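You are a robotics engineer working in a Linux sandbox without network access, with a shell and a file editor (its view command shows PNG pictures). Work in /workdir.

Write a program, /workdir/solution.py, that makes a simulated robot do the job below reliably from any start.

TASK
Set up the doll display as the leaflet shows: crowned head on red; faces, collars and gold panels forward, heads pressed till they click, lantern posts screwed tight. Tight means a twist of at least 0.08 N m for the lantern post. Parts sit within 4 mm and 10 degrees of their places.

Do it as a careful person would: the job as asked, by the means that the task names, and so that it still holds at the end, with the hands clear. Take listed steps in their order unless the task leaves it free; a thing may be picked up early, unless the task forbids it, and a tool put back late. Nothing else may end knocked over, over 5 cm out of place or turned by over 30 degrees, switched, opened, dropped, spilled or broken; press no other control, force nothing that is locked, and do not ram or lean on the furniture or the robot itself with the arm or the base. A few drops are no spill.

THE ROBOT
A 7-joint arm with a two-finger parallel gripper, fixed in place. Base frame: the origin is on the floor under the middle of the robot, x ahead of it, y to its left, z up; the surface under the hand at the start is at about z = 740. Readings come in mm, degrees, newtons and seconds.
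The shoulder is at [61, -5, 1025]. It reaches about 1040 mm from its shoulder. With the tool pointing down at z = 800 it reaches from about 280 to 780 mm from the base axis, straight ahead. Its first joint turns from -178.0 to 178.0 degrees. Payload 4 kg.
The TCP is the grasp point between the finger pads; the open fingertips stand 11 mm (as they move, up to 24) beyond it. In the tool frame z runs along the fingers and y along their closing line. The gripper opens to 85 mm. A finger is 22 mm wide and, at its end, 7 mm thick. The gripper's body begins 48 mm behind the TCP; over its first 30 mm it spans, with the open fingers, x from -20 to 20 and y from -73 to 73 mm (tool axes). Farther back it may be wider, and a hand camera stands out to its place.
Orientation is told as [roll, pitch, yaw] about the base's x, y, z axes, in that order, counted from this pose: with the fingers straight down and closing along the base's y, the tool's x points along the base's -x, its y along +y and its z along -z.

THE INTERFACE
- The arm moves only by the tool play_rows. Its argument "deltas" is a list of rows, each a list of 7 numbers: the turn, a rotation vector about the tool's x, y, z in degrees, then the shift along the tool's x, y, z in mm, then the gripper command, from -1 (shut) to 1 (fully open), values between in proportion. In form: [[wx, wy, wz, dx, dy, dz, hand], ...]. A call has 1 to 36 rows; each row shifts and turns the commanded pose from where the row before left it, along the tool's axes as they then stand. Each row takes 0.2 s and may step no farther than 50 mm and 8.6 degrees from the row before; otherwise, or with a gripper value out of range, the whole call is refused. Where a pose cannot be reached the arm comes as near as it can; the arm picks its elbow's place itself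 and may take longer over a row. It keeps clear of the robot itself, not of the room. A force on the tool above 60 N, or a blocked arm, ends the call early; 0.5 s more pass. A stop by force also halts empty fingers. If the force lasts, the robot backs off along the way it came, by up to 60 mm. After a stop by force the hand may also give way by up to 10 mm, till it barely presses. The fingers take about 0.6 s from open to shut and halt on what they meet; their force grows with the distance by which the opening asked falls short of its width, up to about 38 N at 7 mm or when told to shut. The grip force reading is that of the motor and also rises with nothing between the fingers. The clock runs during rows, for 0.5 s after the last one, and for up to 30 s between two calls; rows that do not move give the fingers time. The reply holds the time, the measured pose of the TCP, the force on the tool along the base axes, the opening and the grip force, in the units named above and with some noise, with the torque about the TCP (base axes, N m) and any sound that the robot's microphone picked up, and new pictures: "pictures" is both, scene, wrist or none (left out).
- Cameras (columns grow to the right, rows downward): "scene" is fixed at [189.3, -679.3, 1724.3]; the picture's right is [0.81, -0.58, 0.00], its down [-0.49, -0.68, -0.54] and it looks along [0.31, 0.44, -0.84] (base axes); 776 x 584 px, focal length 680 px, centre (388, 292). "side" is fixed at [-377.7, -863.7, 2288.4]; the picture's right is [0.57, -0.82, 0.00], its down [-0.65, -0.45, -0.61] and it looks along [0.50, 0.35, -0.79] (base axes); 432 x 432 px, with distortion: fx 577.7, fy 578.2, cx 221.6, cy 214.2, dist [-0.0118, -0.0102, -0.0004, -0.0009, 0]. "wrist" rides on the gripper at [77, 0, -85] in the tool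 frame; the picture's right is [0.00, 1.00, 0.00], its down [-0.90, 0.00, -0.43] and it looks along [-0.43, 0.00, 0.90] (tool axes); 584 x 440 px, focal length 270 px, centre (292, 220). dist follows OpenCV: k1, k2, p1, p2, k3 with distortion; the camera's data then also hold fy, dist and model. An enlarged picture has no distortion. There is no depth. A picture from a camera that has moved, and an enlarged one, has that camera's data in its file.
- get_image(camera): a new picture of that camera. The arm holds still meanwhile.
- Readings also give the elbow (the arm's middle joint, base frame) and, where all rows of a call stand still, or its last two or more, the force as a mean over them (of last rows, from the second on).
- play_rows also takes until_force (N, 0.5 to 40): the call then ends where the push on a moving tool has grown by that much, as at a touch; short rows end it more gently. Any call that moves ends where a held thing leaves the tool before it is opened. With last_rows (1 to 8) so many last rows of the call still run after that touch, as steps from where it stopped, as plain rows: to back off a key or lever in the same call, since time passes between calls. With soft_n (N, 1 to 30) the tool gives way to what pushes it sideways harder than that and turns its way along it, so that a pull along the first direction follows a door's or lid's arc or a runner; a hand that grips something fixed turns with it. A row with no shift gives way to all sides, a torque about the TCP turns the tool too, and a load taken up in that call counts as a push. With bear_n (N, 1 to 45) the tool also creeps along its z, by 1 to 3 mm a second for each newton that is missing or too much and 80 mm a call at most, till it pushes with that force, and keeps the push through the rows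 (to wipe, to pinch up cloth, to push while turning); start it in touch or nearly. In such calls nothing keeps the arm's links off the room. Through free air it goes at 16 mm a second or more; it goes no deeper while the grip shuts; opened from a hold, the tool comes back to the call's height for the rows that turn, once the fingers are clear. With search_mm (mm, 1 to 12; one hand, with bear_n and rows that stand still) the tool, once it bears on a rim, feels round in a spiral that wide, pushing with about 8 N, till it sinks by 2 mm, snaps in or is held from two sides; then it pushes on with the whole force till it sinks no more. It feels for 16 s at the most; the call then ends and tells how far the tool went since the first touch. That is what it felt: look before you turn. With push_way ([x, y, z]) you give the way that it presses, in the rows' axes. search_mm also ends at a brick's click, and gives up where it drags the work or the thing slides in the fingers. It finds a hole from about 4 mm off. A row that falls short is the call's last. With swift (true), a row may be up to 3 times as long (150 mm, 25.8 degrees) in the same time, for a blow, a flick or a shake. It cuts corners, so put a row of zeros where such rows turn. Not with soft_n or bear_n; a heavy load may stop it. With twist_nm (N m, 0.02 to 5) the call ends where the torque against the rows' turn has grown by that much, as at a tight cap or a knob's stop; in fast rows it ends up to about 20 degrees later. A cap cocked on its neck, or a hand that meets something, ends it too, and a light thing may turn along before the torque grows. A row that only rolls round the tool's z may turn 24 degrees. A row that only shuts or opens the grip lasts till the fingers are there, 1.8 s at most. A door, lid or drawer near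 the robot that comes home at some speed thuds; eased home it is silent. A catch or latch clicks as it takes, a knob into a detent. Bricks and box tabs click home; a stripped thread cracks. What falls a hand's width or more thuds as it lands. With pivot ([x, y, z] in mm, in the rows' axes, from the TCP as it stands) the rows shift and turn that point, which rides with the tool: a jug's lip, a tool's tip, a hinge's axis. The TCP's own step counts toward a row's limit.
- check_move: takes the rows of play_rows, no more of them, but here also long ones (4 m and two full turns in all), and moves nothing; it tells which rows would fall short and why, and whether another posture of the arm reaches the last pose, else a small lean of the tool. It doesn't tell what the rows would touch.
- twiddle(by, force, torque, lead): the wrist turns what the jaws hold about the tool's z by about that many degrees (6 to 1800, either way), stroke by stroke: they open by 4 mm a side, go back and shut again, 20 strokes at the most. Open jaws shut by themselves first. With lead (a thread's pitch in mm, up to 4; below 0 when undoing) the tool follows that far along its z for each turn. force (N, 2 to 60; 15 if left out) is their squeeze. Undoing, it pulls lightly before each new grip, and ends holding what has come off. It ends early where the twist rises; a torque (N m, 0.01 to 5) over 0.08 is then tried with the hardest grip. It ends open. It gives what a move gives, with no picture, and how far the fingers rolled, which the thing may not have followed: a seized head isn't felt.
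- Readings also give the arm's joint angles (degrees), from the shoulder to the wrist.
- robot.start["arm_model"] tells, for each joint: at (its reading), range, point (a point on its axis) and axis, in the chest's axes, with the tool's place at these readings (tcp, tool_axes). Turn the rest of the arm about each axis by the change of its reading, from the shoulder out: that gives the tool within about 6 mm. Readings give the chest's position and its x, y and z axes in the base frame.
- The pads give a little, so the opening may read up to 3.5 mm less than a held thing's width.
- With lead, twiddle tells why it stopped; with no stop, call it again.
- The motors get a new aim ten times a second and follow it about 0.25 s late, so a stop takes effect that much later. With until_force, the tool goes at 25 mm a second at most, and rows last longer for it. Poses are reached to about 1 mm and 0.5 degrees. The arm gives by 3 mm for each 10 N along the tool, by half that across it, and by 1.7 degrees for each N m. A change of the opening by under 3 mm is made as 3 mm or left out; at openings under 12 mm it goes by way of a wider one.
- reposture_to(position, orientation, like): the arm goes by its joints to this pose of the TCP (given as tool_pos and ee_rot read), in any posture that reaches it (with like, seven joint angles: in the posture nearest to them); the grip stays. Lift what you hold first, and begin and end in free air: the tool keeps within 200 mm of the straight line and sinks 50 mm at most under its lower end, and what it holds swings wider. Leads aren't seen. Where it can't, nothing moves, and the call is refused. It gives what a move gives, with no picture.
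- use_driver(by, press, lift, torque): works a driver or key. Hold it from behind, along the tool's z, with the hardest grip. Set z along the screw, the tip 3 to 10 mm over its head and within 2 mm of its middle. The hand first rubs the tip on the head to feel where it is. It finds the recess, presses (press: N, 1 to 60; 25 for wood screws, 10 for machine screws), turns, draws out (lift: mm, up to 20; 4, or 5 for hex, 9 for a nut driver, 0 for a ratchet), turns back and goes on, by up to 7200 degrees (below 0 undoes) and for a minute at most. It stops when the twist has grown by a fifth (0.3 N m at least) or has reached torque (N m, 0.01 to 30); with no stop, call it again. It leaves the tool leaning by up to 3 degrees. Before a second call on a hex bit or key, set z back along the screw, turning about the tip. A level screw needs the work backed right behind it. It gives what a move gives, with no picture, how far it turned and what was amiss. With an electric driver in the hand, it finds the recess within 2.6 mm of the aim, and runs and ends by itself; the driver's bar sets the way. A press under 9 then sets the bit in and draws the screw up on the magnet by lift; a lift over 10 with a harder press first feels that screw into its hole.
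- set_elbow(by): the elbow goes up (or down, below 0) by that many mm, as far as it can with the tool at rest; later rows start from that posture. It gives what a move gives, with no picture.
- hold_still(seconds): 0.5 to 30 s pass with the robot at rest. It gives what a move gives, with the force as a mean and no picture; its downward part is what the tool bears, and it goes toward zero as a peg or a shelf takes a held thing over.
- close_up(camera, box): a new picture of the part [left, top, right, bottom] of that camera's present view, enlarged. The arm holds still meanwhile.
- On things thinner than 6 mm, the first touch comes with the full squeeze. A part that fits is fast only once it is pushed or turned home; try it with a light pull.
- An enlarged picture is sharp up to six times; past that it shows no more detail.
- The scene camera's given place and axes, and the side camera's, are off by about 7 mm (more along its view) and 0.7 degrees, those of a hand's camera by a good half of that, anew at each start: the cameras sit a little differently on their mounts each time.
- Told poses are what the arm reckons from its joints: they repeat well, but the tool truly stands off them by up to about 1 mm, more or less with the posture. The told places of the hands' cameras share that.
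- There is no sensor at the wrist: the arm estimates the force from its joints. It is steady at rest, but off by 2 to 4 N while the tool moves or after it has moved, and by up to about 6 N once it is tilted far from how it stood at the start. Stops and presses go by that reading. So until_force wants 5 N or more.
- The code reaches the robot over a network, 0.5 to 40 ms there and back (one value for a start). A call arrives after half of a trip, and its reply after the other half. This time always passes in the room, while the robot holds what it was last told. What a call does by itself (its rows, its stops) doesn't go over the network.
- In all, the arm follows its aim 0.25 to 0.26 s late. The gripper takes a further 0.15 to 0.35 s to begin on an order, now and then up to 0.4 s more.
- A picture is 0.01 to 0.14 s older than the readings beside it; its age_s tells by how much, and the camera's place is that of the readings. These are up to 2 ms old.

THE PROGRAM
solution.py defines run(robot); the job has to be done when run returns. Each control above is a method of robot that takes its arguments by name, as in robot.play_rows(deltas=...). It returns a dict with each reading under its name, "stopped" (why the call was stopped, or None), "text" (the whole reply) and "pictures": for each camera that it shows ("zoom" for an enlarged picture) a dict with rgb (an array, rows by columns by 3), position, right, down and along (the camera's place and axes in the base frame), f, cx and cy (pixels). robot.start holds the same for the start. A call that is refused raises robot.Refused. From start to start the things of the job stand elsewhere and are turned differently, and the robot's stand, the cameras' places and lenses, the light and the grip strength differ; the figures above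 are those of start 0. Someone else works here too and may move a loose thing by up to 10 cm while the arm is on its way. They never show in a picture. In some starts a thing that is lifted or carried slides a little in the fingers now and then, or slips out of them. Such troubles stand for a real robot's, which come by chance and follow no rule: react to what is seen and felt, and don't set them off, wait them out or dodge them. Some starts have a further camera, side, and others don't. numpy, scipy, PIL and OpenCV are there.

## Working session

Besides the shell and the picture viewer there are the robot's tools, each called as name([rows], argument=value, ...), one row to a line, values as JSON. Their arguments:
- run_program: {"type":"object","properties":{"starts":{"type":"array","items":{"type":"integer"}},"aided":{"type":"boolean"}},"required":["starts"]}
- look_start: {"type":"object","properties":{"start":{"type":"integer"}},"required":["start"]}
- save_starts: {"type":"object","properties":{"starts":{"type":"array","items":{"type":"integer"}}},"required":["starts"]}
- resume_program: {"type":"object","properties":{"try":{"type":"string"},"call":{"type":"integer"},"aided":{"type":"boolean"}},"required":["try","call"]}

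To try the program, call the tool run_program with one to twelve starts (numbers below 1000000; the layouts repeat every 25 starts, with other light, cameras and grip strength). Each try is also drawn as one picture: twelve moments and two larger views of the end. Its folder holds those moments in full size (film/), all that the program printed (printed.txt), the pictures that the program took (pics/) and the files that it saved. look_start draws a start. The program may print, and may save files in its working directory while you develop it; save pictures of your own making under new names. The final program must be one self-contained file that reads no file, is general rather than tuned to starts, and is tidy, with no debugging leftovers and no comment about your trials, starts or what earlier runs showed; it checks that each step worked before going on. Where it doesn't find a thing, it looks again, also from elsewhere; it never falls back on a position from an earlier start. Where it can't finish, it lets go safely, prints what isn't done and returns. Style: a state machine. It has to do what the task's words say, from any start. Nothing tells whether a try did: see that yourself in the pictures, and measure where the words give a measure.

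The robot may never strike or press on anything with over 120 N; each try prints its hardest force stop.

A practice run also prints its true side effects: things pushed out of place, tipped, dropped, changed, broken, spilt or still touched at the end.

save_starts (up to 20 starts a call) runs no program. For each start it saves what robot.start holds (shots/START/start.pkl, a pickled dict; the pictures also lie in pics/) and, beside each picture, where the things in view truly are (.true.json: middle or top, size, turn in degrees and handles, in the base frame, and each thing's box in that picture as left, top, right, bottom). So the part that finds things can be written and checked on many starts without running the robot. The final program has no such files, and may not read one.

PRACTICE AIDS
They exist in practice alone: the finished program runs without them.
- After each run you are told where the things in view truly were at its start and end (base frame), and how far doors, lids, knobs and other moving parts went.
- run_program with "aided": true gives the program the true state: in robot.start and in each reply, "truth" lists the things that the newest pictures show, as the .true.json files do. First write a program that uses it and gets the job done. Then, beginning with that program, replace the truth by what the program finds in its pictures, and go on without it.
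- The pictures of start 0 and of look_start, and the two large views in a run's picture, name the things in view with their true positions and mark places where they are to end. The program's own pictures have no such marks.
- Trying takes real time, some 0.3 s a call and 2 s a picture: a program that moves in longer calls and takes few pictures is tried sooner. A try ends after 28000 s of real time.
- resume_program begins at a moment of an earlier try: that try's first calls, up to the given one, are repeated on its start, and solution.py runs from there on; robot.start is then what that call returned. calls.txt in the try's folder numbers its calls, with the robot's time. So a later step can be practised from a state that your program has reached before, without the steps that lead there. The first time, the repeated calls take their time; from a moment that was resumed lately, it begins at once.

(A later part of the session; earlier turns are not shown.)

```bash
cd /workdir && bash dev/mk.sh && wc -l solution.py src/*.py && cat dev/mk.sh && ls runs | tail -20
```

```text
  2192 solution.py
   270 src/a_geometry.py
   296 src/b_parts.py
   150 src/c_arm.py
   514 src/d_vision.py
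   275 src/e_plan.py
   607 src/f_task.py
  4304 total
# mk.sh [RESUME tuple] [STOP state] [extra file]
cd /workdir; cat src/[a-f]_*.py dev/hooks.py $3 > solution.py; echo "RESUME=${1:-None}; STOP=${2:-None}" >> solution.py; python -m py_compile solution.py
023_start44
023_start48
024_start3
025_start0
025_start27
025_start31
025_start39
025_start44
025_start48
026_start48
027_start27
028_start32
028_start34
028_start36
028_start45
028_start46
028_start47
028_start49
028_start65
029_start0
```

```bash
cd /workdir && cat src/a_geometry.py src/b_parts.py src/c_arm.py
```

```text
"""Sets up the doll display as the leaflet shows.

All parts are found by fitting their models to pictures of the hand camera.
Lengths are in mm and angles in degrees; a pose is a 4 x 4 matrix in the base frame.
"""
import contextlib
import itertools
from dataclasses import dataclass

import cv2
import numpy as np
from scipy import ndimage
from scipy.optimize import least_squares
from scipy.sparse.csgraph import dijkstra
from scipy.spatial import KDTree
from scipy.spatial.distance import cdist
from scipy.spatial.transform import Rotation

TABLE_Z = 740.0
UP = np.array([0.0, 0.0, 1.0])


# ---------------------------------------------------------------------------- poses

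def turn(axis, degrees):
    """The pose that turns about a coordinate axis; or the poses of many such turns."""
    c, s = np.cos(np.radians(degrees)), np.sin(np.radians(degrees))
    i, j = {"x": (1, 2), "y": (2, 0), "z": (0, 1)}[axis]
    pose = np.eye(4) + np.zeros(np.shape(c) + (1, 1))
    pose[..., i, i], pose[..., i, j], pose[..., j, i], pose[..., j, j] = c, -s, s, c
    return pose


def shift(x, y=0.0, z=0.0):
    pose = np.eye(4)
    pose[:3, 3] = x, y, z
    return pose


def motion(step):
    """The pose of a shift (step[:3]) and a rotation vector (step[3:]); or the poses of many such steps."""
    step = np.asarray(step, float)
    pose = np.tile(np.eye(4), step.shape[:-1] + (1, 1))
    pose[..., :3, :3] = Rotation.from_rotvec(step[..., 3:], degrees=True).as_matrix()
    pose[..., :3, 3] = step[..., :3]
    return pose


def nudged(pose, step):
    """The pose shifted along, and turned in place about, the base axes."""
    out = pose.copy()
    out[:3, :3] = motion(step)[:3, :3] @ pose[:3, :3]
    out[:3, 3] += step[:3]
    return out


def difference(pose, origin):
    """The step with which nudged() takes origin to pose."""
    rotation = Rotation.from_matrix(pose[:3, :3] @ origin[:3, :3].T)
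    return np.r_[pose[:3, 3] - origin[:3, 3], rotation.as_rotvec(degrees=True)]


def inverse(pose):
    return np.linalg.inv(pose)


def apply(pose, points):
    return np.asarray(points, float) @ pose[:3, :3].T + pose[:3, 3]


def unit(vectors):
    return vectors / np.maximum(np.linalg.norm(vectors, axis=-1, keepdims=True), 1e-9)


def angle_between(a, b):
    return np.degrees(np.arccos(np.clip(unit(a) @ unit(b), -1, 1)))


def heading(vector):
    return np.degrees(np.arctan2(*np.asarray(vector).T[1::-1])).T


def lean(pose):
    return angle_between(pose[..., :3, 2], UP)


def wrap(degrees, period=360.0):
    return (degrees + period / 2) % period - period / 2


# ---------------------------------------------------------------------------- solids

def outline(corners, spacing=2.0, closed=True):
    """Points along a polygon, clear of its corners, and their tangents."""
    corners = np.asarray(corners, float)
    ends = np.roll(corners, -1, axis=0)
    points, tangents = [], []
    for a, b in list(zip(corners, ends))[:None if closed else -1]:
        count = int(np.clip(np.linalg.norm(b - a) / spacing, 5, 40))
        points.append(a + np.outer(np.arange(1, count + 1) / (count + 1), b - a))
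        tangents.append(np.tile(unit(b - a), (count, 1)))
    return np.vstack(points), np.vstack(tangents)


def rectangle(width, depth, pose):
    return outline(apply(pose, [(x * width / 2, y * depth / 2, 0) for x, y in ((-1, -1), (1, -1), (1, 1), (-1, 1))]))


def circle(radius, pose):
    angles = np.linspace(0, 2 * np.pi, int(np.clip(4 * radius, 24, 60)), endpoint=False)
    spokes = np.c_[np.cos(angles), np.sin(angles), 0 * angles]
    return apply(pose, radius * spokes), np.cross(UP, spokes) @ pose[:3, :3].T


class Box:
    """A block that stands on the origin of its pose."""

    def __init__(self, size, material, pose=np.eye(4), crisp=True):
        self.half = np.asarray(size, float) / 2
        self.material, self.crisp = material, crisp
        self.pose = pose @ shift(0, 0, self.half[2])
        self.local = inverse(self.pose)
        self.centre, self.radius = self.pose[:3, 3], np.linalg.norm(self.half)
        self.corners = self.half * np.array(list(itertools.product((-1, 1), repeat=3)))

    def contains(self, points):
        return (np.abs(apply(self.local, points)) < self.half - 0.3).all(axis=-1)

    def surface(self, spacing):
        """Rows of point, normal and area; and the material of each row."""
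        rows = []
        for k in range(3):
            i, j = (k + 1) % 3, (k + 2) % 3
            counts = np.ceil(2 * self.half / spacing).astype(int)
            u, v = np.meshgrid(*[((np.arange(counts[n]) + 0.5) / counts[n] * 2 - 1) * self.half[n] for n in (i, j)])
            for side in (-1, 1):
                face = np.zeros((u.size, 7))
                face[:, i], face[:, j], face[:, k], face[:, 3 + k] = u.ravel(), v.ravel(), side * self.half[k], side
                face[:, 6] = 4 * self.half[i] * self.half[j] / u.size
                rows.append(face)
        rows = np.vstack(rows)
        rows[:, :3], rows[:, 3:6] = apply(self.pose, rows[:, :3]), rows[:, 3:6] @ self.pose[:3, :3].T
        return rows, [self.material] * len(rows)

    def edges(self, eye):
        x, y, z = self.half
        lines = [rectangle(2 * x, 2 * y, self.pose @ shift(0, 0, h)) for h in (-z, z)]
        return lines + [outline(apply(self.pose, [(i, j, -z), (i, j, z)]), closed=False) for i in (-x, x) for j in (-y, y)]


class Lathe:
    """A solid of revolution. Each row of its profile, from the bottom up, is a radius, a height
    and the material of the band that begins there."""

    def __init__(self, profile, pose=np.eye(4), crisp=True):
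        self.corners = np.array([row[:2] for row in profile], float)
        self.materials = [row[2] for row in profile[:-1]]
        self.pose, self.local, self.crisp = pose, inverse(pose), crisp
        along = unit(np.diff(self.corners, axis=0))
        self.normals = np.c_[along[:, 1], -along[:, 0]]
        low, high = self.corners[:, 1].min(), self.corners[:, 1].max()
        self.centre = apply(pose, [0, 0, (low + high) / 2])
        self.radius = np.hypot(self.corners[:, 0].max(), (high - low) / 2)
        self.rim = self.bands(2.0)

    def contains(self, points):
        local = apply(self.local, points)
        return np.hypot(local[..., 0], local[..., 1]) + 0.3 < np.interp(
            local[..., 2], self.corners[:, 1] + np.linspace(0.3, -0.3, len(self.corners)) * (self.corners[:, 0] == 0),
            self.corners[:, 0], left=0, right=0)

    def bands(self, spacing):
        """Rows of radius, height, normal (two columns), length and band along the profile."""
        rows = []
        for k, (a, b) in enumerate(zip(self.corners, self.corners[1:])):
            length = np.linalg.norm(b - a)
            count = int(np.ceil(length / spacing))
            rows += [[*(a + (b - a) * (n + 0.5) / count), *self.normals[k], length / count, k] for n in range(count)]
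        return np.array(rows)

    def surface(self, spacing):
        rows, materials = [], []
        for r, z, out, up, length, band in self.bands(spacing):
            count = int(np.ceil(2 * np.pi * r / spacing))
            angles = (np.arange(count) + z) * 2 * np.pi / count
            c, s, one = np.cos(angles), np.sin(angles), np.ones(count)
            rows.append(np.c_[r * c, r * s, z * one, out * c, out * s, up * one, 2 * np.pi * r * length / count * one])
            materials += [self.materials[int(band)]] * count
        rows = np.vstack(rows)
        rows[:, :3], rows[:, 3:6] = apply(self.pose, rows[:, :3]), rows[:, 3:6] @ self.pose[:3, :3].T
        return rows, materials

    def edges(self, eye):
        """The sharp rings, and the limb as it is seen from the eye."""
        sharp = np.sum(self.normals[1:] * self.normals[:-1], axis=1) < 0.9
        lines = [circle(r, self.pose @ shift(0, 0, z)) for r, z in self.corners[1:-1][sharp]]
        eye = apply(self.local, eye)
        angles = np.linspace(0, 2 * np.pi, 61)[:, None]
        r, z, out, up = self.rim[:, :4].T
        c, s, one = np.cos(angles), np.sin(angles), np.ones_like(angles)
        grid = np.stack([r * c, r * s, z * one, out * c, out * s, up * one], axis=-1)
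        facing = np.sum(grid[..., 3:] * (eye - grid[..., :3]), axis=-1)
        smooth = np.sum(self.rim[1:, 2:4] * self.rim[:-1, 2:4], axis=1) >= 0.9
        for a, b, allowed in ((np.s_[:-1], np.s_[1:], True), (np.s_[:, :-1], np.s_[:, 1:], smooth)):
            crossing = (facing[a] * facing[b] < 0) & allowed
            share = (facing[a][crossing] / (facing[a] - facing[b])[crossing])[:, None]
            limb = grid[a][crossing] * (1 - share) + grid[b][crossing] * share
            tangents = unit(np.cross(limb[:, 3:], eye - limb[:, :3]))
            lines.append((apply(self.pose, limb[:, :3]), tangents @ self.pose[:3, :3].T))
        return lines


def rod(radius, height, material, pose=np.eye(4), chamfer=0.01, crisp=True):
    return Lathe([(0, 0, material), (radius, 0, material), (radius, height - chamfer, material),
                  (radius - chamfer, height, material), (0, height, material)], pose, crisp)


def arc(radius, half_height, centre, low, high, material, count=14):
    """The profile of a spheroid between two heights."""
    angles = np.linspace(*np.arcsin(np.clip((np.array([low, high]) - centre) / half_height, -1, 1)), count + 1)
    return [(round(radius * np.cos(a), 6), centre + half_height * np.sin(a), material) for a in angles]


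def hidden(solids, points, eye):
    """Which points have one of the solids between them and the eye."""
    behind = np.zeros(len(points), bool)
    rays, lengths = unit(eye - points), np.linalg.norm(eye - points, axis=1)
    for solid in solids:
        nearest = np.sum((solid.centre - points) * rays, axis=1)
        miss = np.linalg.norm(points + nearest[:, None] * rays - solid.centre, axis=1)
        near = ~behind & (miss < solid.radius) & (nearest > -solid.radius)
        if near.any():
            first = np.maximum(nearest[near] - solid.radius, 0.8)
            last = np.minimum(nearest[near] + solid.radius, lengths[near])
            steps = first[:, None] + np.outer(last - first, np.linspace(0, 1, 40) ** 1.3)
            behind[near] = solid.contains(points[near, None] + steps[..., None] * rays[near, None]).any(axis=1)
    return behind


class Shape:
    """A rigid thing: solids, printed or cut lines (marks), and a paint that overrides materials."""

    def __init__(self, solids, marks=(), paint=None):
        self.solids, self.marks, self.paint = solids, list(marks), paint
        self.sampled = {}
        points = self.surface(4.0)[0]
        self.bounds = np.array([points.min(axis=0), points.max(axis=0)])
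        self.centre = self.bounds.mean(axis=0)
        self.radius = np.linalg.norm(points - self.centre, axis=1).max()
        self.hull = points[np.unique((points @ np.array(list(itertools.product(range(-2, 3), repeat=3))).T).argmax(axis=0))]

    def edges(self, eye):
        """The points and tangents of the edges that show from the eye."""
        lines = self.marks + [line for solid in self.solids if solid.crisp for line in solid.edges(eye)]
        points, tangents = (np.vstack(column) for column in zip(*lines))
        shown = ~hidden(self.solids, points, eye)
        return points[shown], tangents[shown]

    def surface(self, spacing):
        """Points, normals, areas and materials of the outer surface."""
        if spacing not in self.sampled:
            patches = [solid.surface(spacing) for solid in self.solids]
            rows = np.vstack([patch[0] for patch in patches])
            materials = np.array(sum((patch[1] for patch in patches), []), object)
            outer = ~np.any([solid.contains(rows[:, :3] + 0.8 * rows[:, 3:6]) for solid in self.solids], axis=0)
            rows, materials = rows[outer], materials[outer]
            if self.paint:
                self.paint(*rows[:, :3].T, materials)
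            self.sampled[spacing] = rows[:, :3], rows[:, 3:6], rows[:, 6], materials
        return self.sampled[spacing]


# ---------------------------------------------------------------------------- the kit
# A part's origin is the middle of the face that it is seated on; z is up and -y is its front.

def bearing(x, y):
    """The angle round a part, counted from its front."""
    return np.degrees(np.arctan2(x, -y))


def curve(points):
    points = np.asarray(points, float)
    return points, unit(np.gradient(points, axis=0))


def around(radius, angle, z):
    """The points at these radii, bearings and heights."""
    radius, angle, z = np.broadcast_arrays(radius, np.radians(angle), z)
    return np.c_[radius * np.sin(angle), -radius * np.cos(angle), z]


def bore(radius, chamfer, height):
    """The marks of a chamfered round hole through a part."""
    rings = (radius + chamfer, 0), (radius, 0.85), (radius, height - 0.85), (radius + chamfer, height)
    return [circle(r, shift(0, 0, z)) for r, z in rings]


def square_bore(width, height):
    return [rectangle(width, width, shift(0, 0, z)) for z in (0, height)]


def tub_shape():
    def paint(x, y, z, material):
        material[np.hypot(x, y) < 4.2] = "any"

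    hoops = [circle(14 + 3 * z / 26, shift(0, 0, z)) for z in (4.7, 6.3, 18.7, 20.3)]
    wall = Lathe([(0, 0, "wood"), (14, 0, "wood"), (17, 26, "wood"), (0, 26, "wood")])
    return Shape([wall], bore(4.2, 1.05, 26) + hoops, paint)


def post_shape():
    return Shape([Lathe([(0, 0, "black"), (12.35, 0, "black"), (12.35, 7.5, "black"), (9.15, 13.7, "black"),
                         (6.7, 13.7, "black"), (6.7, 58, "gold"), (10.8, 64, "gold"), (2.85, 64, "gold"),
                         (2.85, 82.9, "gold"), (2.05, 83.7, "gold"), (0, 83.7, "gold")])])


def mat_shape():
    def paint(x, y, z, material):
        material[(abs(y) > 23.7) | (np.maximum(abs(x), abs(y)) < 4.5)] = "any"

    return Shape([Box((69.6, 47.6, 13.7), "rush")], square_bore(8.85, 13.7), paint)


def body_shape(cloth):
    def girth(z):
        return 25.9 * np.sqrt(1 - ((z - 14) / 31) ** 2)

    def collar(angle):
        return 27.5 + 14 * abs(angle) / 87

    def paint(x, y, z, material):
        angle = bearing(x, y)
        robe = material == cloth
        material[robe & (abs(angle) < 45) & (z < 22)] = "any"
        material[robe & (abs(angle) < 87) & (abs(z - collar(angle) + 3.7) < 1.2)] = "gold"
        material[robe & (abs(angle) < 87) & (abs(z - collar(angle)) < 1.2)] = "white"
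        material[np.maximum(abs(x), abs(y)) < 4.3] = "any"

    heights = np.linspace(16, 41, 22)
    seams = [curve(around(girth(heights) + 0.3, angle + np.degrees(side / girth(heights)), heights))
             for angle in (-150, -90, 90, 150) for side in (-0.55, 0.55)]
    robe = Lathe([(0, 0, "any")] + arc(25.9, 23, 14, 0, 14, cloth, 5)[:-1] + arc(25.9, 31, 14, 14, 42.9, cloth)[:-1]
                 + [(9.3, 43.2, "wood"), (0, 43.2, "wood")])
    return Shape([robe], square_bore(8.55, 43.2) + seams, paint)


def head_shape(headgear, nape):
    """nape is the height at which the hair ends behind."""
< truncated lines 349-397 >
....05) @ turn("z", 20), shift(0, 72), shift(87.75, 56.05) @ turn("z", -20)]
BLOCK_HOLES = [shift(x, y, 20) for x in (-30, 30) for y in (-30, 30)]
RACK_SLOTS = [shift(0, y, 4) for y in (-50, 0, 50)]


def plinth_shape():
    """The origin is the middle of the felt."""
    def paint(x, y, z, material):
        material[(abs(z) < 0.1) & (abs(x) < 154) & (abs(y) < 84)] = "felt"

    solids = [Box((320, 180, 24), "black", shift(0, 0, -24), crisp=False)]
    solids += [rod(3, 11.6, "gold", stud, 0.9) for stud in STUDS] + [rod(4, 9.2, "wood", dowel, 0.7) for dowel in DOWELS]
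    solids += [Box((8.4, 8.4, 30), "wood", peg) for peg in PEGS] + [Box((90, 16, 15.3), "black", slot) for slot in SLOTS]
    return Shape(solids, [rectangle(308, 168.2, np.eye(4))], paint)


def leaflet_shape():
    """The origin is the middle of the lower edge."""
    def paint(x, y, z, material):
        material[(z > 14) & (z < 75) & (abs(x) < 60) | (z > 14) & (z < 60) & (abs(x + 135) < 40)] = "any"
        material[(x > 78) & (x < 200) & (z > 10) & (z < 66) & (y < z * np.tan(np.radians(30.5)) + 1)] = "felt"

    board = Box((420, 12, 300), "white", turn("x", -30.5) @ shift(0, 6), crisp=False)
    return Shape([board], [rectangle(420, 300, turn("x", 59.5) @ shift(0, 150))], paint)


@dataclass(frozen=True)
class Grip:
    """A way to pinch a part across its axis."""
    height: float
    width: float
    depths: tuple                  # how far the fingertips may pass the axis, the best first
    yaws: tuple = ()               # of the tool about the part's axis; any if none is given
    pitches: tuple = (0, 135)      # the least and the most between the tool's axis and the part's
    cants: tuple = (0,)            # of the closing line, out of the plane across the part's axis
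    cost: float = 0

    def tool(self, yaw, pitch, cant=0):
        """The tool's pose in the part's frame."""
        depth = shift(0, 0, self.depths[0] - fingertip(self.width))
        return shift(0, 0, self.height) @ turn("z", yaw) @ turn("x", cant) @ turn("y", pitch) @ FLIP @ depth


@dataclass(eq=False)
class Kind:
    name: str
    shape: Shape
    colour: str                    # the material by which it is spotted
    period: float = 0              # the turn after which it looks the same; 0 if it is round
    grips: tuple = ()
    lead: float = 0                # how far above its seat it meets what holds it
    rests: tuple = (np.eye(4),)    # how it can lie on a flat top
    usual: int = 1                 # how many of these ways, counted from the first, it comes in
    proud: float = 0               # how far above its seat it stands till it is pressed or screwed
    plain: float = 1               # the share of its surface that is free of ornaments

    def __post_init__(self):
        points, _, areas, materials = self.shape.surface(4.0)
        self.patch = np.average(points, axis=0, weights=areas * (materials == self.colour))
        self.patch_radius = np.sqrt(areas[materials == self.colour].sum()) / 3
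        self.rest_groups = [rests for rests in (self.rests[:self.usual], self.rests[self.usual:]) if rests]


@dataclass(eq=False)
class Thing:
    kind: Kind
    place: np.ndarray = None       # its pose in the frame of its holder, or in the base frame; None if unknown
    holder: object = None          # the thing or the arm that it moves with

    @property
    def known(self):
        return self.place is not None and getattr(self.holder, "known", True)

    @property
    def pose(self):
        return self.place if self.holder is None else self.holder.pose @ self.place

    @pose.setter
    def pose(self, pose):
        self.place = pose if self.holder is None else inverse(self.holder.pose) @ pose

    @property
    def centre(self):
        return apply(self.pose, self.kind.shape.centre)

    def hand_over(self, holder):
        pose, self.holder = self.pose, holder
        self.pose = pose


def lying(tilt, height, radius, roll=0.0):
    """A part tipped by an angle, with its axis this radius above the top at this height on it."""
    return shift(0, 0, radius) @ turn("x", tilt) @ shift(0, 0, -height) @ turn("z", roll)


def body_kind(name, cloth):
    return Kind(name, body_shape(cloth), cloth, 360, (Grip(14, 51.8, (10, 7, 4)),), 18.5,
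                (np.eye(4), lying(180, 21.6, 21.6), lying(90, 14, 25.9)), plain=0.6)


def head_kind(name, shape):
    rests = tuple(lying(tilt, 15.8, 14.7, roll) for tilt in (90, 70, 110) for roll in range(90, 450, 45))
    return Kind(name, shape, "black", 360, (Grip(15.8, 29.4, (12, 8, 5, 3), cants=(0, 15, -15, 30, -30)),), 13.5, rests, 8, 4.5)


def tree_kind(name, leaves):
    return Kind(name, tree_shape(leaves), leaves, 0, (Grip(49.5, 40, (15, 10, 6)),), 16.8,
                (np.eye(4), lying(71, 49.5, 20)), plain=0.85)


PLINTH = Kind("plinth", plinth_shape(), "felt", 360, rests=(shift(0, 0, 24),))
LEAFLET = Kind("leaflet", leaflet_shape(), "felt", 360)
BLOCK = Kind("block", Shape([Box((110, 110, 20), "wood")], [circle(4.45, hole) for hole in BLOCK_HOLES]), "wood", 90)
RACK = Kind("rack", Shape([Box((106.6, 136.3, 26), "wood")]), "wood", 360)
TUB = Kind("tub", tub_shape(), "wood", 0, (Grip(24, 34, (18, 14, 10, 6)),), 9.2,
           (np.eye(4), lying(180, 13, 13), lying(83.4, 13, 15.4)))
POST = Kind("lantern post", post_shape(), "black", 0,
            (Grip(63, 21.6, (10, 6), pitches=(0, 40)), Grip(3.75, 24.7, (9, 6, 3), pitches=(75, 105), cost=4),
             *[Grip(height, 13.4, (10, 6, 4, 2), pitches=(32, 135), cost=cost) for height, cost in ((27, 2), (46, 2), (38, 1))]), 11.6,
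            (lying(91.3, 38, 11.5), np.eye(4)), proud=4.5)
MAT = Kind("mat", mat_shape(), "rush", 180,
           (Grip(7, 47.6, (4.5, 2, 0, -2), (0, 180)), Grip(7, 69.6, (4.5, 2, 0, -2), (90, 270), cost=1)), 32,
           (np.eye(4), lying(90, 6.85, 23.8)))
BLUE_BODY, RED_BODY = body_kind("blue body", "blue"), body_kind("red body", "red")
CAPPED_HEAD = head_kind("capped head", head_shape(cap(), 9.7))
CROWNED_HEAD = head_kind("crowned head", head_shape(crown(), 3.2))
GLOBE = Kind("lantern globe", globe_shape(), "white", 0, (Grip(17, 42, (13, 10, 7)),), 19.7, (np.eye(4), lying(90, 17, 21)))
GREEN_TREE, PINK_TREE = tree_kind("green tree", "green"), tree_kind("pink tree", "pink")
PANEL = Kind("screen panel", panel_shape(), "black", 360,
             (Grip(108, 5.8, (10,), (0, 180)), Grip(108, 81.7, (8, 0), (90, 270), cost=2)), 15,
             (lying(90, 62, 2.9), lying(-90, 62, 2.9)))

BY_FACES = PANEL.grips[0]
HEADS = (CAPPED_HEAD, CROWNED_HEAD)
TREES = (GREEN_TREE, PINK_TREE)

# The parts in the order of the leaflet's steps, with their places on the plinth.
LEAFLET_ORDER = [
    *[(TUB, seat) for seat in DOWELS],
    *[(POST, seat) for seat in STUDS],
    *[(MAT, seat) for seat in PEGS],
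    *[(kind, shift(0, 0, 13.7) @ seat) for kind, seat in zip((BLUE_BODY, RED_BODY), PEGS)],
    *[(kind, shift(0, 0, 56.9) @ seat) for kind, seat in zip(HEADS, PEGS)],
    *[(GLOBE, shift(0, 0, 64) @ seat) for seat in STUDS],
    *[(kind, shift(0, 0, 9.2) @ seat) for kind, seat in zip(TREES, DOWELS)],
    *[(PANEL, seat) for seat in SLOTS],
]


def alike(kind, pose):
    """Poses in which a part looks the same."""
    return [pose @ turn("z", angle) for angle in np.arange(0, 360, kind.period or 15)]


def twist_between(pose, reference):
    """The turn about its own z that brings a pose nearest to the reference."""
    between = inverse(pose) @ reference
    return heading([between[0, 0] + between[1, 1], between[1, 0] - between[0, 1]])


def matched(period, pose, reference):
    """Of the poses in which a part of this period looks the same, the one that is nearest to the reference."""
    angle = twist_between(pose, reference)
    return pose @ turn("z", angle - (wrap(angle, period) if period else 0))


def mismatch(kind, pose, reference):
    """The distance and the angle between two poses of a part, as far as they show."""
    middles = [apply(p, (0, 0, kind.shape.centre[2])) for p in (pose, reference)]
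    return np.linalg.norm(np.subtract(*middles)), np.linalg.norm(difference(matched(kind.period, pose, reference), reference)[3:])


# ---------------------------------------------------------------------------- the arm
# A posture holds the joints 1, 2, 4, 5, 6 and 7, with the elbow in the arm's upright plane.

SHOULDER = np.array([60.0, 0.0, 1024.7])
UPPER_ARM, FOREARM, WRIST = 420.8, 314.3, 309.5
LIMITS = np.array([[-110, 0, 11, -125, 14, -172], [130, 110, 138, 125, 110, 172]], float)
FULL_GAP = 85.0
FOREARM_BOX = np.array([[(-48, 0, -FOREARM), (48, 48, 0)]])
FLIP = turn("y", 180)
CAMERA = shift(77, 0, -85) @ turn("y", -25.52) @ turn("z", 90)


class Trouble(Exception):
    """A step did not go as it should."""


def tool_at(point, yaw, pitch=0.0):
    """The tool's pose; with a positive pitch the fingers swing toward the camera's side."""
    return shift(*point) @ turn("z", yaw) @ turn("y", pitch) @ FLIP


def raised(pose, height):
    return shift(0, 0, height) @ pose


def posture(pose):
    """The posture that gives this pose of the tool, or comes nearest to it; or those of many poses."""
    wrist = pose[..., :3, 3] - WRIST * pose[..., :3, 2] - SHOULDER
    span = np.clip(np.linalg.norm(wrist, axis=-1), UPPER_ARM - FOREARM + 1, UPPER_ARM + FOREARM - 1e-3)
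    swing = heading(wrist)
    elbow = np.degrees(np.arccos((span ** 2 - UPPER_ARM ** 2 - FOREARM ** 2) / (2 * UPPER_ARM * FOREARM)))
    lift = np.degrees(np.arctan2(np.hypot(wrist[..., 0], wrist[..., 1]), wrist[..., 2])
                      - np.arccos((UPPER_ARM ** 2 + span ** 2 - FOREARM ** 2) / (2 * UPPER_ARM * span)))
    hand = turn("y", -lift - elbow) @ turn("z", -swing) @ pose
    return np.stack([swing, lift, elbow, -heading(hand[..., 2]), lean(hand), -heading(hand[..., 2, :2] * [1, -1])], axis=-1)


def forearm_pose(q):
    return shift(*SHOULDER) @ turn("z", q[0]) @ turn("y", q[1]) @ shift(0, 0, UPPER_ARM) @ turn("y", q[2]) @ shift(0, 0, FOREARM)


def tool_pose(q):
    return forearm_pose(q) @ turn("z", -q[3]) @ turn("y", q[4]) @ turn("z", 180 - q[5]) @ shift(0, 0, WRIST)


def strain(pose):
    """How near a pose comes to the joints' limits; infinite beyond them."""
    share = np.abs(2 * (posture(pose) - LIMITS[0]) / (LIMITS[1] - LIMITS[0]) - 1)
    return np.where(share.max(axis=-1) > 1, np.inf, np.sum(share[..., 2:] ** 4 + 1.5 * share[..., 2:] ** 16, axis=-1))


def fingertip(gap):
    """How far the fingertips stand beyond the TCP."""
    return np.sqrt(57.15 ** 2 - (37.6 - (FULL_GAP - gap) / 2) ** 2) - 32


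def hand_boxes(gap):
    """The hand as boxes (low and high corner) in the tool's frame; all are mirrored in y."""
    y, z = gap / 2, fingertip(gap)
    return np.array([[(-11, y, z - 38), (11, y + 7.5, z)],
                     [(-13, y + 4, z - 38), (13, y + 14, z - 9)],
                     [(-20, y + 2, z - 58), (20, y + 33, z - 37)],
                     [(-22, 0, -105), (22, 62 + gap / 6, z - 52)],
                     [(-64, 0, -140), (46, 44, -78)],
                     [(46, 0, -125), (106, 20, -74)],
                     [(40, 0, -205), (92, 53, -130)],
                     [(-58, 0, -370), (58, 58, -130)]], float)


class Arm:
    """Moves the robot by poses, and keeps its latest readings."""

    def __init__(self, robot):
        self.robot, self.opening, self.clicked = robot, FULL_GAP, False
        self.read(robot.start)
        self.aim = self.pose

    def read(self, reply):
        self.reply, self.gap, self.joints = reply, reply["finger_gap"], np.array(reply["joint angles"])
        self.clicked |= any(sound in str(reply.get("heard")) for sound in ("snap", "click"))
        self.pose = shift(*reply["tool_pos"])
        self.pose[:3, :3] = Rotation.from_euler("xyz", reply["ee_rot"], degrees=True).as_matrix() @ FLIP[:3, :3]

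    def follow(self, path, stride=48.0, sweep=8.4, rest=0, **options):
        """Goes straight from pose to pose. False if a force or a twist ended the move early."""
        rows, at, hand = [], self.aim, float(2 * self.opening / FULL_GAP - 1)
        for pose in path:
            step = difference(pose, at)
            count = int(max(np.linalg.norm(step[:3]) / stride, np.linalg.norm(step[3:]) / sweep)) + 1
            for _ in range(count):
                local = step.reshape(2, 3)[::-1] @ at[:3, :3] / count
                rows.append(local.ravel().tolist() + [hand])
                at = nudged(at, step / count)
        rows += [[0.0] * 6 + [hand]] * rest
        for first in range(0, len(rows), 36):
            self.read(self.robot.play_rows(deltas=rows[first:first + 36], **options))
            short = any(key.startswith("out of reach") for key in self.reply)
            if short or self.reply["stopped"]:
                self.aim = self.pose
                if short:
                    raise Trouble("a pose was out of reach")
                return False
        # The robot does not tell its commanded pose, so the one kept here is drawn toward the readings.
        self.aim = nudged(at, (1.0 if "bear_n" in options else 0.25) * difference(self.pose, at))
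        return True

    def go(self, pose, **options):
        return self.follow([pose], **options)

    def settle(self, pose, **options):
        """Goes to a pose, and corrects what it misses it by."""
        self.go(pose, **options)
        if np.abs(difference(self.pose, pose)).max() > 0.5:
            self.aim = self.pose
            self.go(pose)

    def set_fingers(self, gap, rest=1):
        self.opening = min(gap, FULL_GAP)
        self.follow([], rest=rest)

    def twist(self, point):
        """The torque on the tool about the vertical through a point."""
        return (self.reply["torque"] + np.cross(self.pose[:3, 3] - point, self.reply["contact_force"]) / 1000)[2]

    @property
    def wound(self):
        """How far the wrist's joints are off the plain posture."""
        return np.abs(self.joints[4:] - posture(self.pose)[3:]).max()

    def straighten(self):
        """Brings the elbow back into the arm's upright plane."""
        if self.wound > 22:
            self.read(self.robot.set_elbow(by=200))
            self.aim = self.pose

    def picture(self, box=None):
        """A picture of the hand camera, or an enlarged part of one."""
        reply = self.robot.get_image(camera="wrist") if box is None else self.robot.close_up(camera="wrist", box=box)
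        if "tool_pos" in reply:
            self.read(reply)
        return reply["pictures"]["wrist" if box is None else "zoom"]

    def reposture(self, pose):
        """Goes to a pose by the joints, into its plain posture."""
        orientation = Rotation.from_matrix((pose @ FLIP)[:3, :3]).as_euler("xyz", degrees=True)
        self.read(self.robot.reposture_to(position=pose[:3, 3].tolist(), orientation=orientation.tolist(),
                                          like=np.insert(posture(pose), 2, 0).tolist()))
        self.aim = self.pose
```

```bash
cd /workdir && cat src/f_task.py | head -330
```

```text
# ---------------------------------------------------------------------------- the job

TOUCH = 7.0             # the force, in N, that counts as a touch
TIGHT = 0.08            # the twist, in N m, at which a post counts as tight
THREAD = 1700.0         # the turn in which a post goes down its stud
MOST_TROUBLES = 9       # with one part, before the job is given up
MOST_STATES = 90        # likewise
# Where a part that has missed its holder is tried next: along the camera's view, and across it.
POKES = ((0, 0), (1.8, 0), (-1.8, 0), (0, 1.6), (0, -1.6), (3.6, 0), (-3.6, 0), (1.8, 1.8), (-1.8, -1.8), (1.8, -1.8), (-1.8, 1.8))
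SLOT_POKES = (0, 0.9, -0.9, 1.8, -1.8, 2.7, -2.7)


@dataclass(eq=False)
class Job:
    kind: Kind
    seat: np.ndarray
    part: Thing = None
    placed: bool = False
    done: bool = False
    turned: float = 0
    troubles: int = 0
    troubles_at_grip: int = 0
    states: int = 0

    @property
    def fumbles(self):
        """The troubles since the part was last taken."""
        return self.troubles - self.troubles_at_grip

    @property
    def proud(self):
        """How far a post still stands above its seat."""
        return POST.proud * max(0.0, 1 - self.turned / THREAD) * (self.kind is POST)


class Builder:
    """The state machine. Each state is a method that returns the next one."""

    def __init__(self, robot):
        self.arm = Arm(robot)
        self.camera = Camera(self.arm)
        self.plinth, self.rack, self.block = Thing(PLINTH), Thing(RACK), Thing(BLOCK)
        self.fixtures = [self.plinth, self.rack, self.block, Thing(LEAFLET)]
        self.jobs = [Job(kind, seat) for kind, seat in LEAFLET_ORDER]
        self.parts = [Thing(job.kind) for job in self.jobs if job.kind is not PANEL]
        self.parts += [Thing(PANEL, slot, self.rack) for slot in RACK_SLOTS]
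        self.job = self.jobs[0]
        self.table = self.transfer = self.goal = None
        self.last_seen, self.doubted, self.inspected = {}, set(), set()
        self.set_up = False

    def run(self):
        state = self.survey
        while state and self.job.troubles <= MOST_TROUBLES and self.job.states <= MOST_STATES:
            self.job.states += 1
            try:
                state = state()
            except Exception as trouble:
                print(f"{self.job.kind.name}: {trouble}")
                self.job.troubles += 1
                state = self.recover
        if state:
            self.give_up()
        self.report()

    # ------------------------------------------------------------------------ what is known

    @property
    def things(self):
        return present(self.fixtures + self.parts)

    @property
    def others(self):
        return [thing for thing in self.things if thing is not self.job.part]

    @property
    def lost(self):
        return [thing for thing in self.fixtures + self.parts if thing.place is None]

    @property
    def holding(self):
        return self.job.part is not None and self.job.part.holder is self.arm

    def lose(self, thing):
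        self.last_seen[thing] = Thing(thing.kind, thing.pose)
        thing.place = thing.holder = None

    def check_hold(self):
        if self.holding and self.arm.gap < max(self.transfer.grip.width - 6, 3):
            self.lose(self.job.part)
            raise Trouble("it slipped out of the fingers")

    def roadmap(self):
        if self.holding:
            return Roadmap(Obstacles(self.others), self.arm.gap, Thing(self.job.kind, self.job.part.place))
        return Roadmap(Obstacles(self.things), self.arm.opening)

    def travel(self, pose, opening=None):
        """Goes through free air to a pose; the fingers narrow as it sets out, or widen once it is there."""
        arm = self.arm
        if arm.wound > 110:
            self.unwind()
        arm.opening = min(arm.opening, opening or FULL_GAP)
        arrived = arm.follow(self.roadmap().route(arm.aim, pose), rest=1)
        self.check_hold()
        if not arrived:
            raise Trouble("the arm was stopped on its way")
        if opening and opening > arm.opening:
            arm.set_fingers(opening)
        arm.straighten()

    def unwind(self):
        """Takes the hand high, and the arm by its joints into its plain posture; the wrist is nearly straight there."""
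        arm = self.arm
        home = tool_pose([np.clip(heading(arm.pose[:3, 3] - SHOULDER), -45, 75), 8, 92, 0, 25, 0])
        high = shift(*apply(home, (0, 0, -WRIST)) - apply(arm.aim, (0, 0, -WRIST))) @ arm.aim
        for pose in (raised(arm.aim, 80), high, home):
            with contextlib.suppress(Trouble):
                arm.go(pose)
        if arm.pose[2, 3] < 1050:
            raise Trouble("the hand could not be raised")
        arm.reposture(home)

    def view_from(self, poses):
        """A picture from the first of these poses that the arm can get to."""
        for pose in poses:
            if Obstacles(self.others).arm_room(pose, FULL_GAP) >= FREE:
                self.travel(pose, None if self.holding else FULL_GAP)
                return [self.camera.wide(self.things)]
        return []

    def look_round(self):
        """A picture from where the arm stands; the loose things that it shows to be gone count as lost."""
        view = self.camera.wide(self.things)
        for thing in self.things:
            if thing.holder is None and thing not in self.doubted and is_gone(thing, view, self.things):
                print(f"the {thing.kind.name} has been moved")
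                self.doubted.add(thing)
                self.lose(thing)
        return view

    def refresh(self, stand, view):
        """Brings the pose of the plinth, the rack or the block up to date, if the view shows it."""
        if stand and stand.known and sights(stand, [view], self.things, 1):
            if best_fit(stand, [view], self.things, [leeway(stand, 2, 1), leeway(stand, 30, 10)]) < FAIR:
                self.lose(stand)

    def find(self, views, usual):
        """Looks in the views for what is lost: first for the large things, last for the dark ones."""
        def rank(thing):
            return 0 if thing is self.plinth else 1 if thing in self.fixtures else 2 + (thing.kind.colour == "black")

        rack_lost = not self.rack.known
        for _, group in itertools.groupby(sorted(self.lost, key=rank), key=rank):
            discover(list(group), views, self.fixtures + self.parts, self.table, usual)
        if rack_lost and self.rack.known:
            spin(self.rack, views, self.things, 180)

    # ------------------------------------------------------------------------ finding things

    def survey(self):
        """Looks over the whole table, and calibrates the camera on the plinth."""
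        self.unwind()
        views = [view for pose in survey_poses(-5.0 * self.job.troubles) for view in self.view_from([pose])]
        self.table, self.plinth.place = table_outline(views), None
        discover([self.plinth], views, self.fixtures, self.table)
        if not self.plinth.known:
            raise Trouble("the plinth was not found")
        self.adjust_camera(views, 0)
        self.find(views, usual=True)
        for turn_by, tilts in ((-85, (10, 20, 30, 40)), (85, (10, 20, 30, 40)), (0, (35, 20))):
            views += self.view_from(viewpoints(self.plinth.pose[:3, 3], 290, turn_by, tilts))
        self.adjust_camera(views, 3)
        self.find(views, usual=True)
        self.set_up = True
        self.jobs[-3:] = sorted(self.jobs[-3:], key=lambda job: job.seat[0, 3] * apply(inverse(self.plinth.pose), SHOULDER)[0])
        return self.search if self.lost else self.choose

    def adjust_camera(self, views, least):
        self.camera.mount, self.plinth.pose = calibrate(self.plinth, views, least)
        for view in views:
            view.set_mount(self.camera.mount)

    def search(self):
        """Looks for lost things: from several sides where they were last, then all over the table."""
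        places = [seen.centre * [1, 1, 0] + TABLE_Z * UP for seen in self.last_seen.values()]
        rounds = [[viewpoints(place, distance, turn_by, tilts) for place in places]
                  for distance, turn_by, tilts in ((340, 0, (10, 20, 30)), (340, 70, (10, 25, 35)), (420, -70, (10, 25, 35)))]
        rounds.append([[pose] for pose in survey_poses(12 - 3 * self.job.troubles)])
        views = []
        for stations in rounds:
            if self.lost and stations:
                views += [view for poses in stations for view in self.view_from(poses)]
                self.find(views, usual=False)
        self.last_seen.clear()
        return self.choose

    # ------------------------------------------------------------------------ taking a part

    def choose(self):
        """Takes up the leaflet's next part; of several like ones, the farthest."""
        job = next((job for job in self.jobs if not job.done), None)
        if job is None:
            return self.inspect
        self.job = job
        if job.part is None:
            taken = [other.part for other in self.jobs]
            job.part = max((part for part in self.parts if part.kind is job.kind and part not in taken),
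                           key=lambda part: np.linalg.norm(part.centre - SHOULDER) if part.known else 0)
        if not (job.part.known and self.plinth.known):
            raise Trouble("it or the plinth was not found")
        return self.verify if job.placed else self.plan

    def stopovers(self):
        """Holders with poses where the part can be set down, to be taken anew."""
        part, kind = self.job.part, self.job.kind
        stand, seats = (self.rack, RACK_SLOTS) if kind is PANEL else (self.block, BLOCK_HOLES)
        if stand.known and (kind is PANEL or kind in (*HEADS, *TREES) and not (self.holding and self.job.fumbles >= 3)):
            filled = [rider.place[:2, 3] for rider in riders_of(stand, self.things)]
            seats = [seat for seat in seats if all(np.linalg.norm(seat[:2, 3] - place) > 20 for place in filled)]
            yield stand, [stand.pose @ seat @ turn("z", yaw) for seat in seats for yaw in range(0, 360, 180 if kind is PANEL else 30)]
        places = free_spots(part.centre, self.others, self.table)
        for rest in sorted(kind.rests[:4], key=lean):
            if lean(rest) < 135:
                yield None, [shift(*place) @ turn("z", yaw) @ rest for place in places for yaw in range(0, 360, 30)]

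    def plan(self):
        """Plans the part's way to its seat; failing that, to a stopover, if possible one that leads there.
        A grasp that has failed three times is given up at a stopover."""
        job, part, kind, others = self.job, self.job.part, self.job.kind, self.others
        seats, held = alike(kind, self.plinth.pose @ job.seat), self.transfer.grip if self.holding else None

        def best(goals, least):
            return next(transfers(part, goals, others, held, least, job.troubles - 1), None)

        def options(least):
            if not held or job.fumbles < 3:
                yield self.plinth, best(seats, least)
            fallbacks = []
            for holder, poses in self.stopovers():
                for _ in range(6):
                    if not poses or not (transfer := best(poses, least)):
                        break
                    if next(transfers(Thing(kind, transfer.goal), seats, others), None):
                        yield holder, transfer
                    fallbacks += [(holder, transfer)] * (holder is None)
                    poses = [pose for pose in poses if max(mismatch(kind, pose, transfer.goal)) > 40]
            yield from fallbacks
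            yield self.plinth, best(seats, least)

        for least in (0.1,) if held else (NEAR, 0.1):
            for holder, transfer in options(least):
                if transfer:
                    self.transfer, self.goal = transfer, Thing(kind, transfer.goal)
                    self.goal.hand_over(holder)
                    return self.carry if held else self.approach
        raise Trouble("there is no room to grasp it")

    def approach(self):
        """Goes above the part and looks at it closely."""
        part, expected = self.job.part, self.job.part.pose
        self.travel(raised(expected @ self.transfer.grasp, APPROACH), self.transfer.gaps[0])
        view = self.look_round()
        self.refresh(part.holder, view)
        if not self.last_seen:
            self.identify(part, view)
        if self.last_seen:
            return self.search
        part.pose = matched(part.kind.period, part.pose, expected)
        distance, angle = mismatch(part.kind, part.pose, expected)
        return self.plan if distance > 2.5 or angle > 4 else self.grip

    def identify(self, part, view):
        """Finds a part's exact pose and which way its front is turned; of a head, also whether it is the right one."""
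        others = self.others
        if part.holder is None:
            best_fit(part, [view], others, [leeway(part, 2, 4), leeway(part, 8, 15)])
        close = self.camera.zoom(view, part)
        quality = pinpoint(part, close, others)
        for rests in part.kind.rest_groups if quality < SURE and part.holder is None else ():
            rival = Thing(part.kind, part.pose)
            recognise(rival, [close], others, rests, 6)
            if (trial := pinpoint(rival, close, others)) > 1.1 * quality:
                quality, part.pose = trial, rival.pose
        if quality < GOOD:
            self.lose(part)
        elif part.kind in HEADS and is_crowned(part, close, others) == (part.kind is CAPPED_HEAD):
            other = next(other for other in self.parts if other.kind in HEADS and other is not part)
            if other.holder is not self.plinth:
                part.holder, part.place, other.holder, other.place = other.holder, other.place, part.holder, part.place
                raise Trouble("it was the other head")

    def reach_down(self, tool):
        """Lowers the open fingers round a part."""
        self.arm.settle(raised(tool, 24), stride=30)
        if not self.arm.go(tool, stride=5, until_force=TOUCH + 2) and self.arm.pose[2, 3] > tool[2, 3] + 2.5:
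            raise Trouble("the fingers met something on their way down")

    def pinch(self, width):
        """Shuts the fingers; opens them again unless they close on something of this width."""
        opening = self.arm.opening
        self.arm.set_fingers(0)
        if not -4.5 < self.arm.gap - width < 2.5:
            self.arm.set_fingers(opening)
            raise Trouble("the fingers did not close on it as they should")

    def grip(self):
        """Takes the part, which the pads centre and square between them, and lifts it."""
        arm, part, grasp = self.arm, self.job.part, self.transfer.grasp
        self.reach_down(part.pose @ grasp)
        self.pinch(self.transfer.grip.width)
        missed = difference(inverse(arm.pose) @ part.pose @ grasp, np.eye(4))
        part.holder, part.place = arm, motion(missed * [1, 0, 1, 0, 1, 0]) @ inverse(grasp)
        self.job.troubles_at_grip = self.job.troubles
        arm.go(raised(arm.aim, APPROACH), stride=25)
        self.check_hold()
        return self.carry

    # ------------------------------------------------------------------------ setting it in

    @property
    def lead(self):
        """How far above its goal the part meets what is to hold it."""
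        return {None: 0, self.rack: 22, self.block: 15}.get(self.goal.holder, self.job.kind.lead)

    def tool_for(self, pose):
        return pose @ inverse(self.job.part.place)
```

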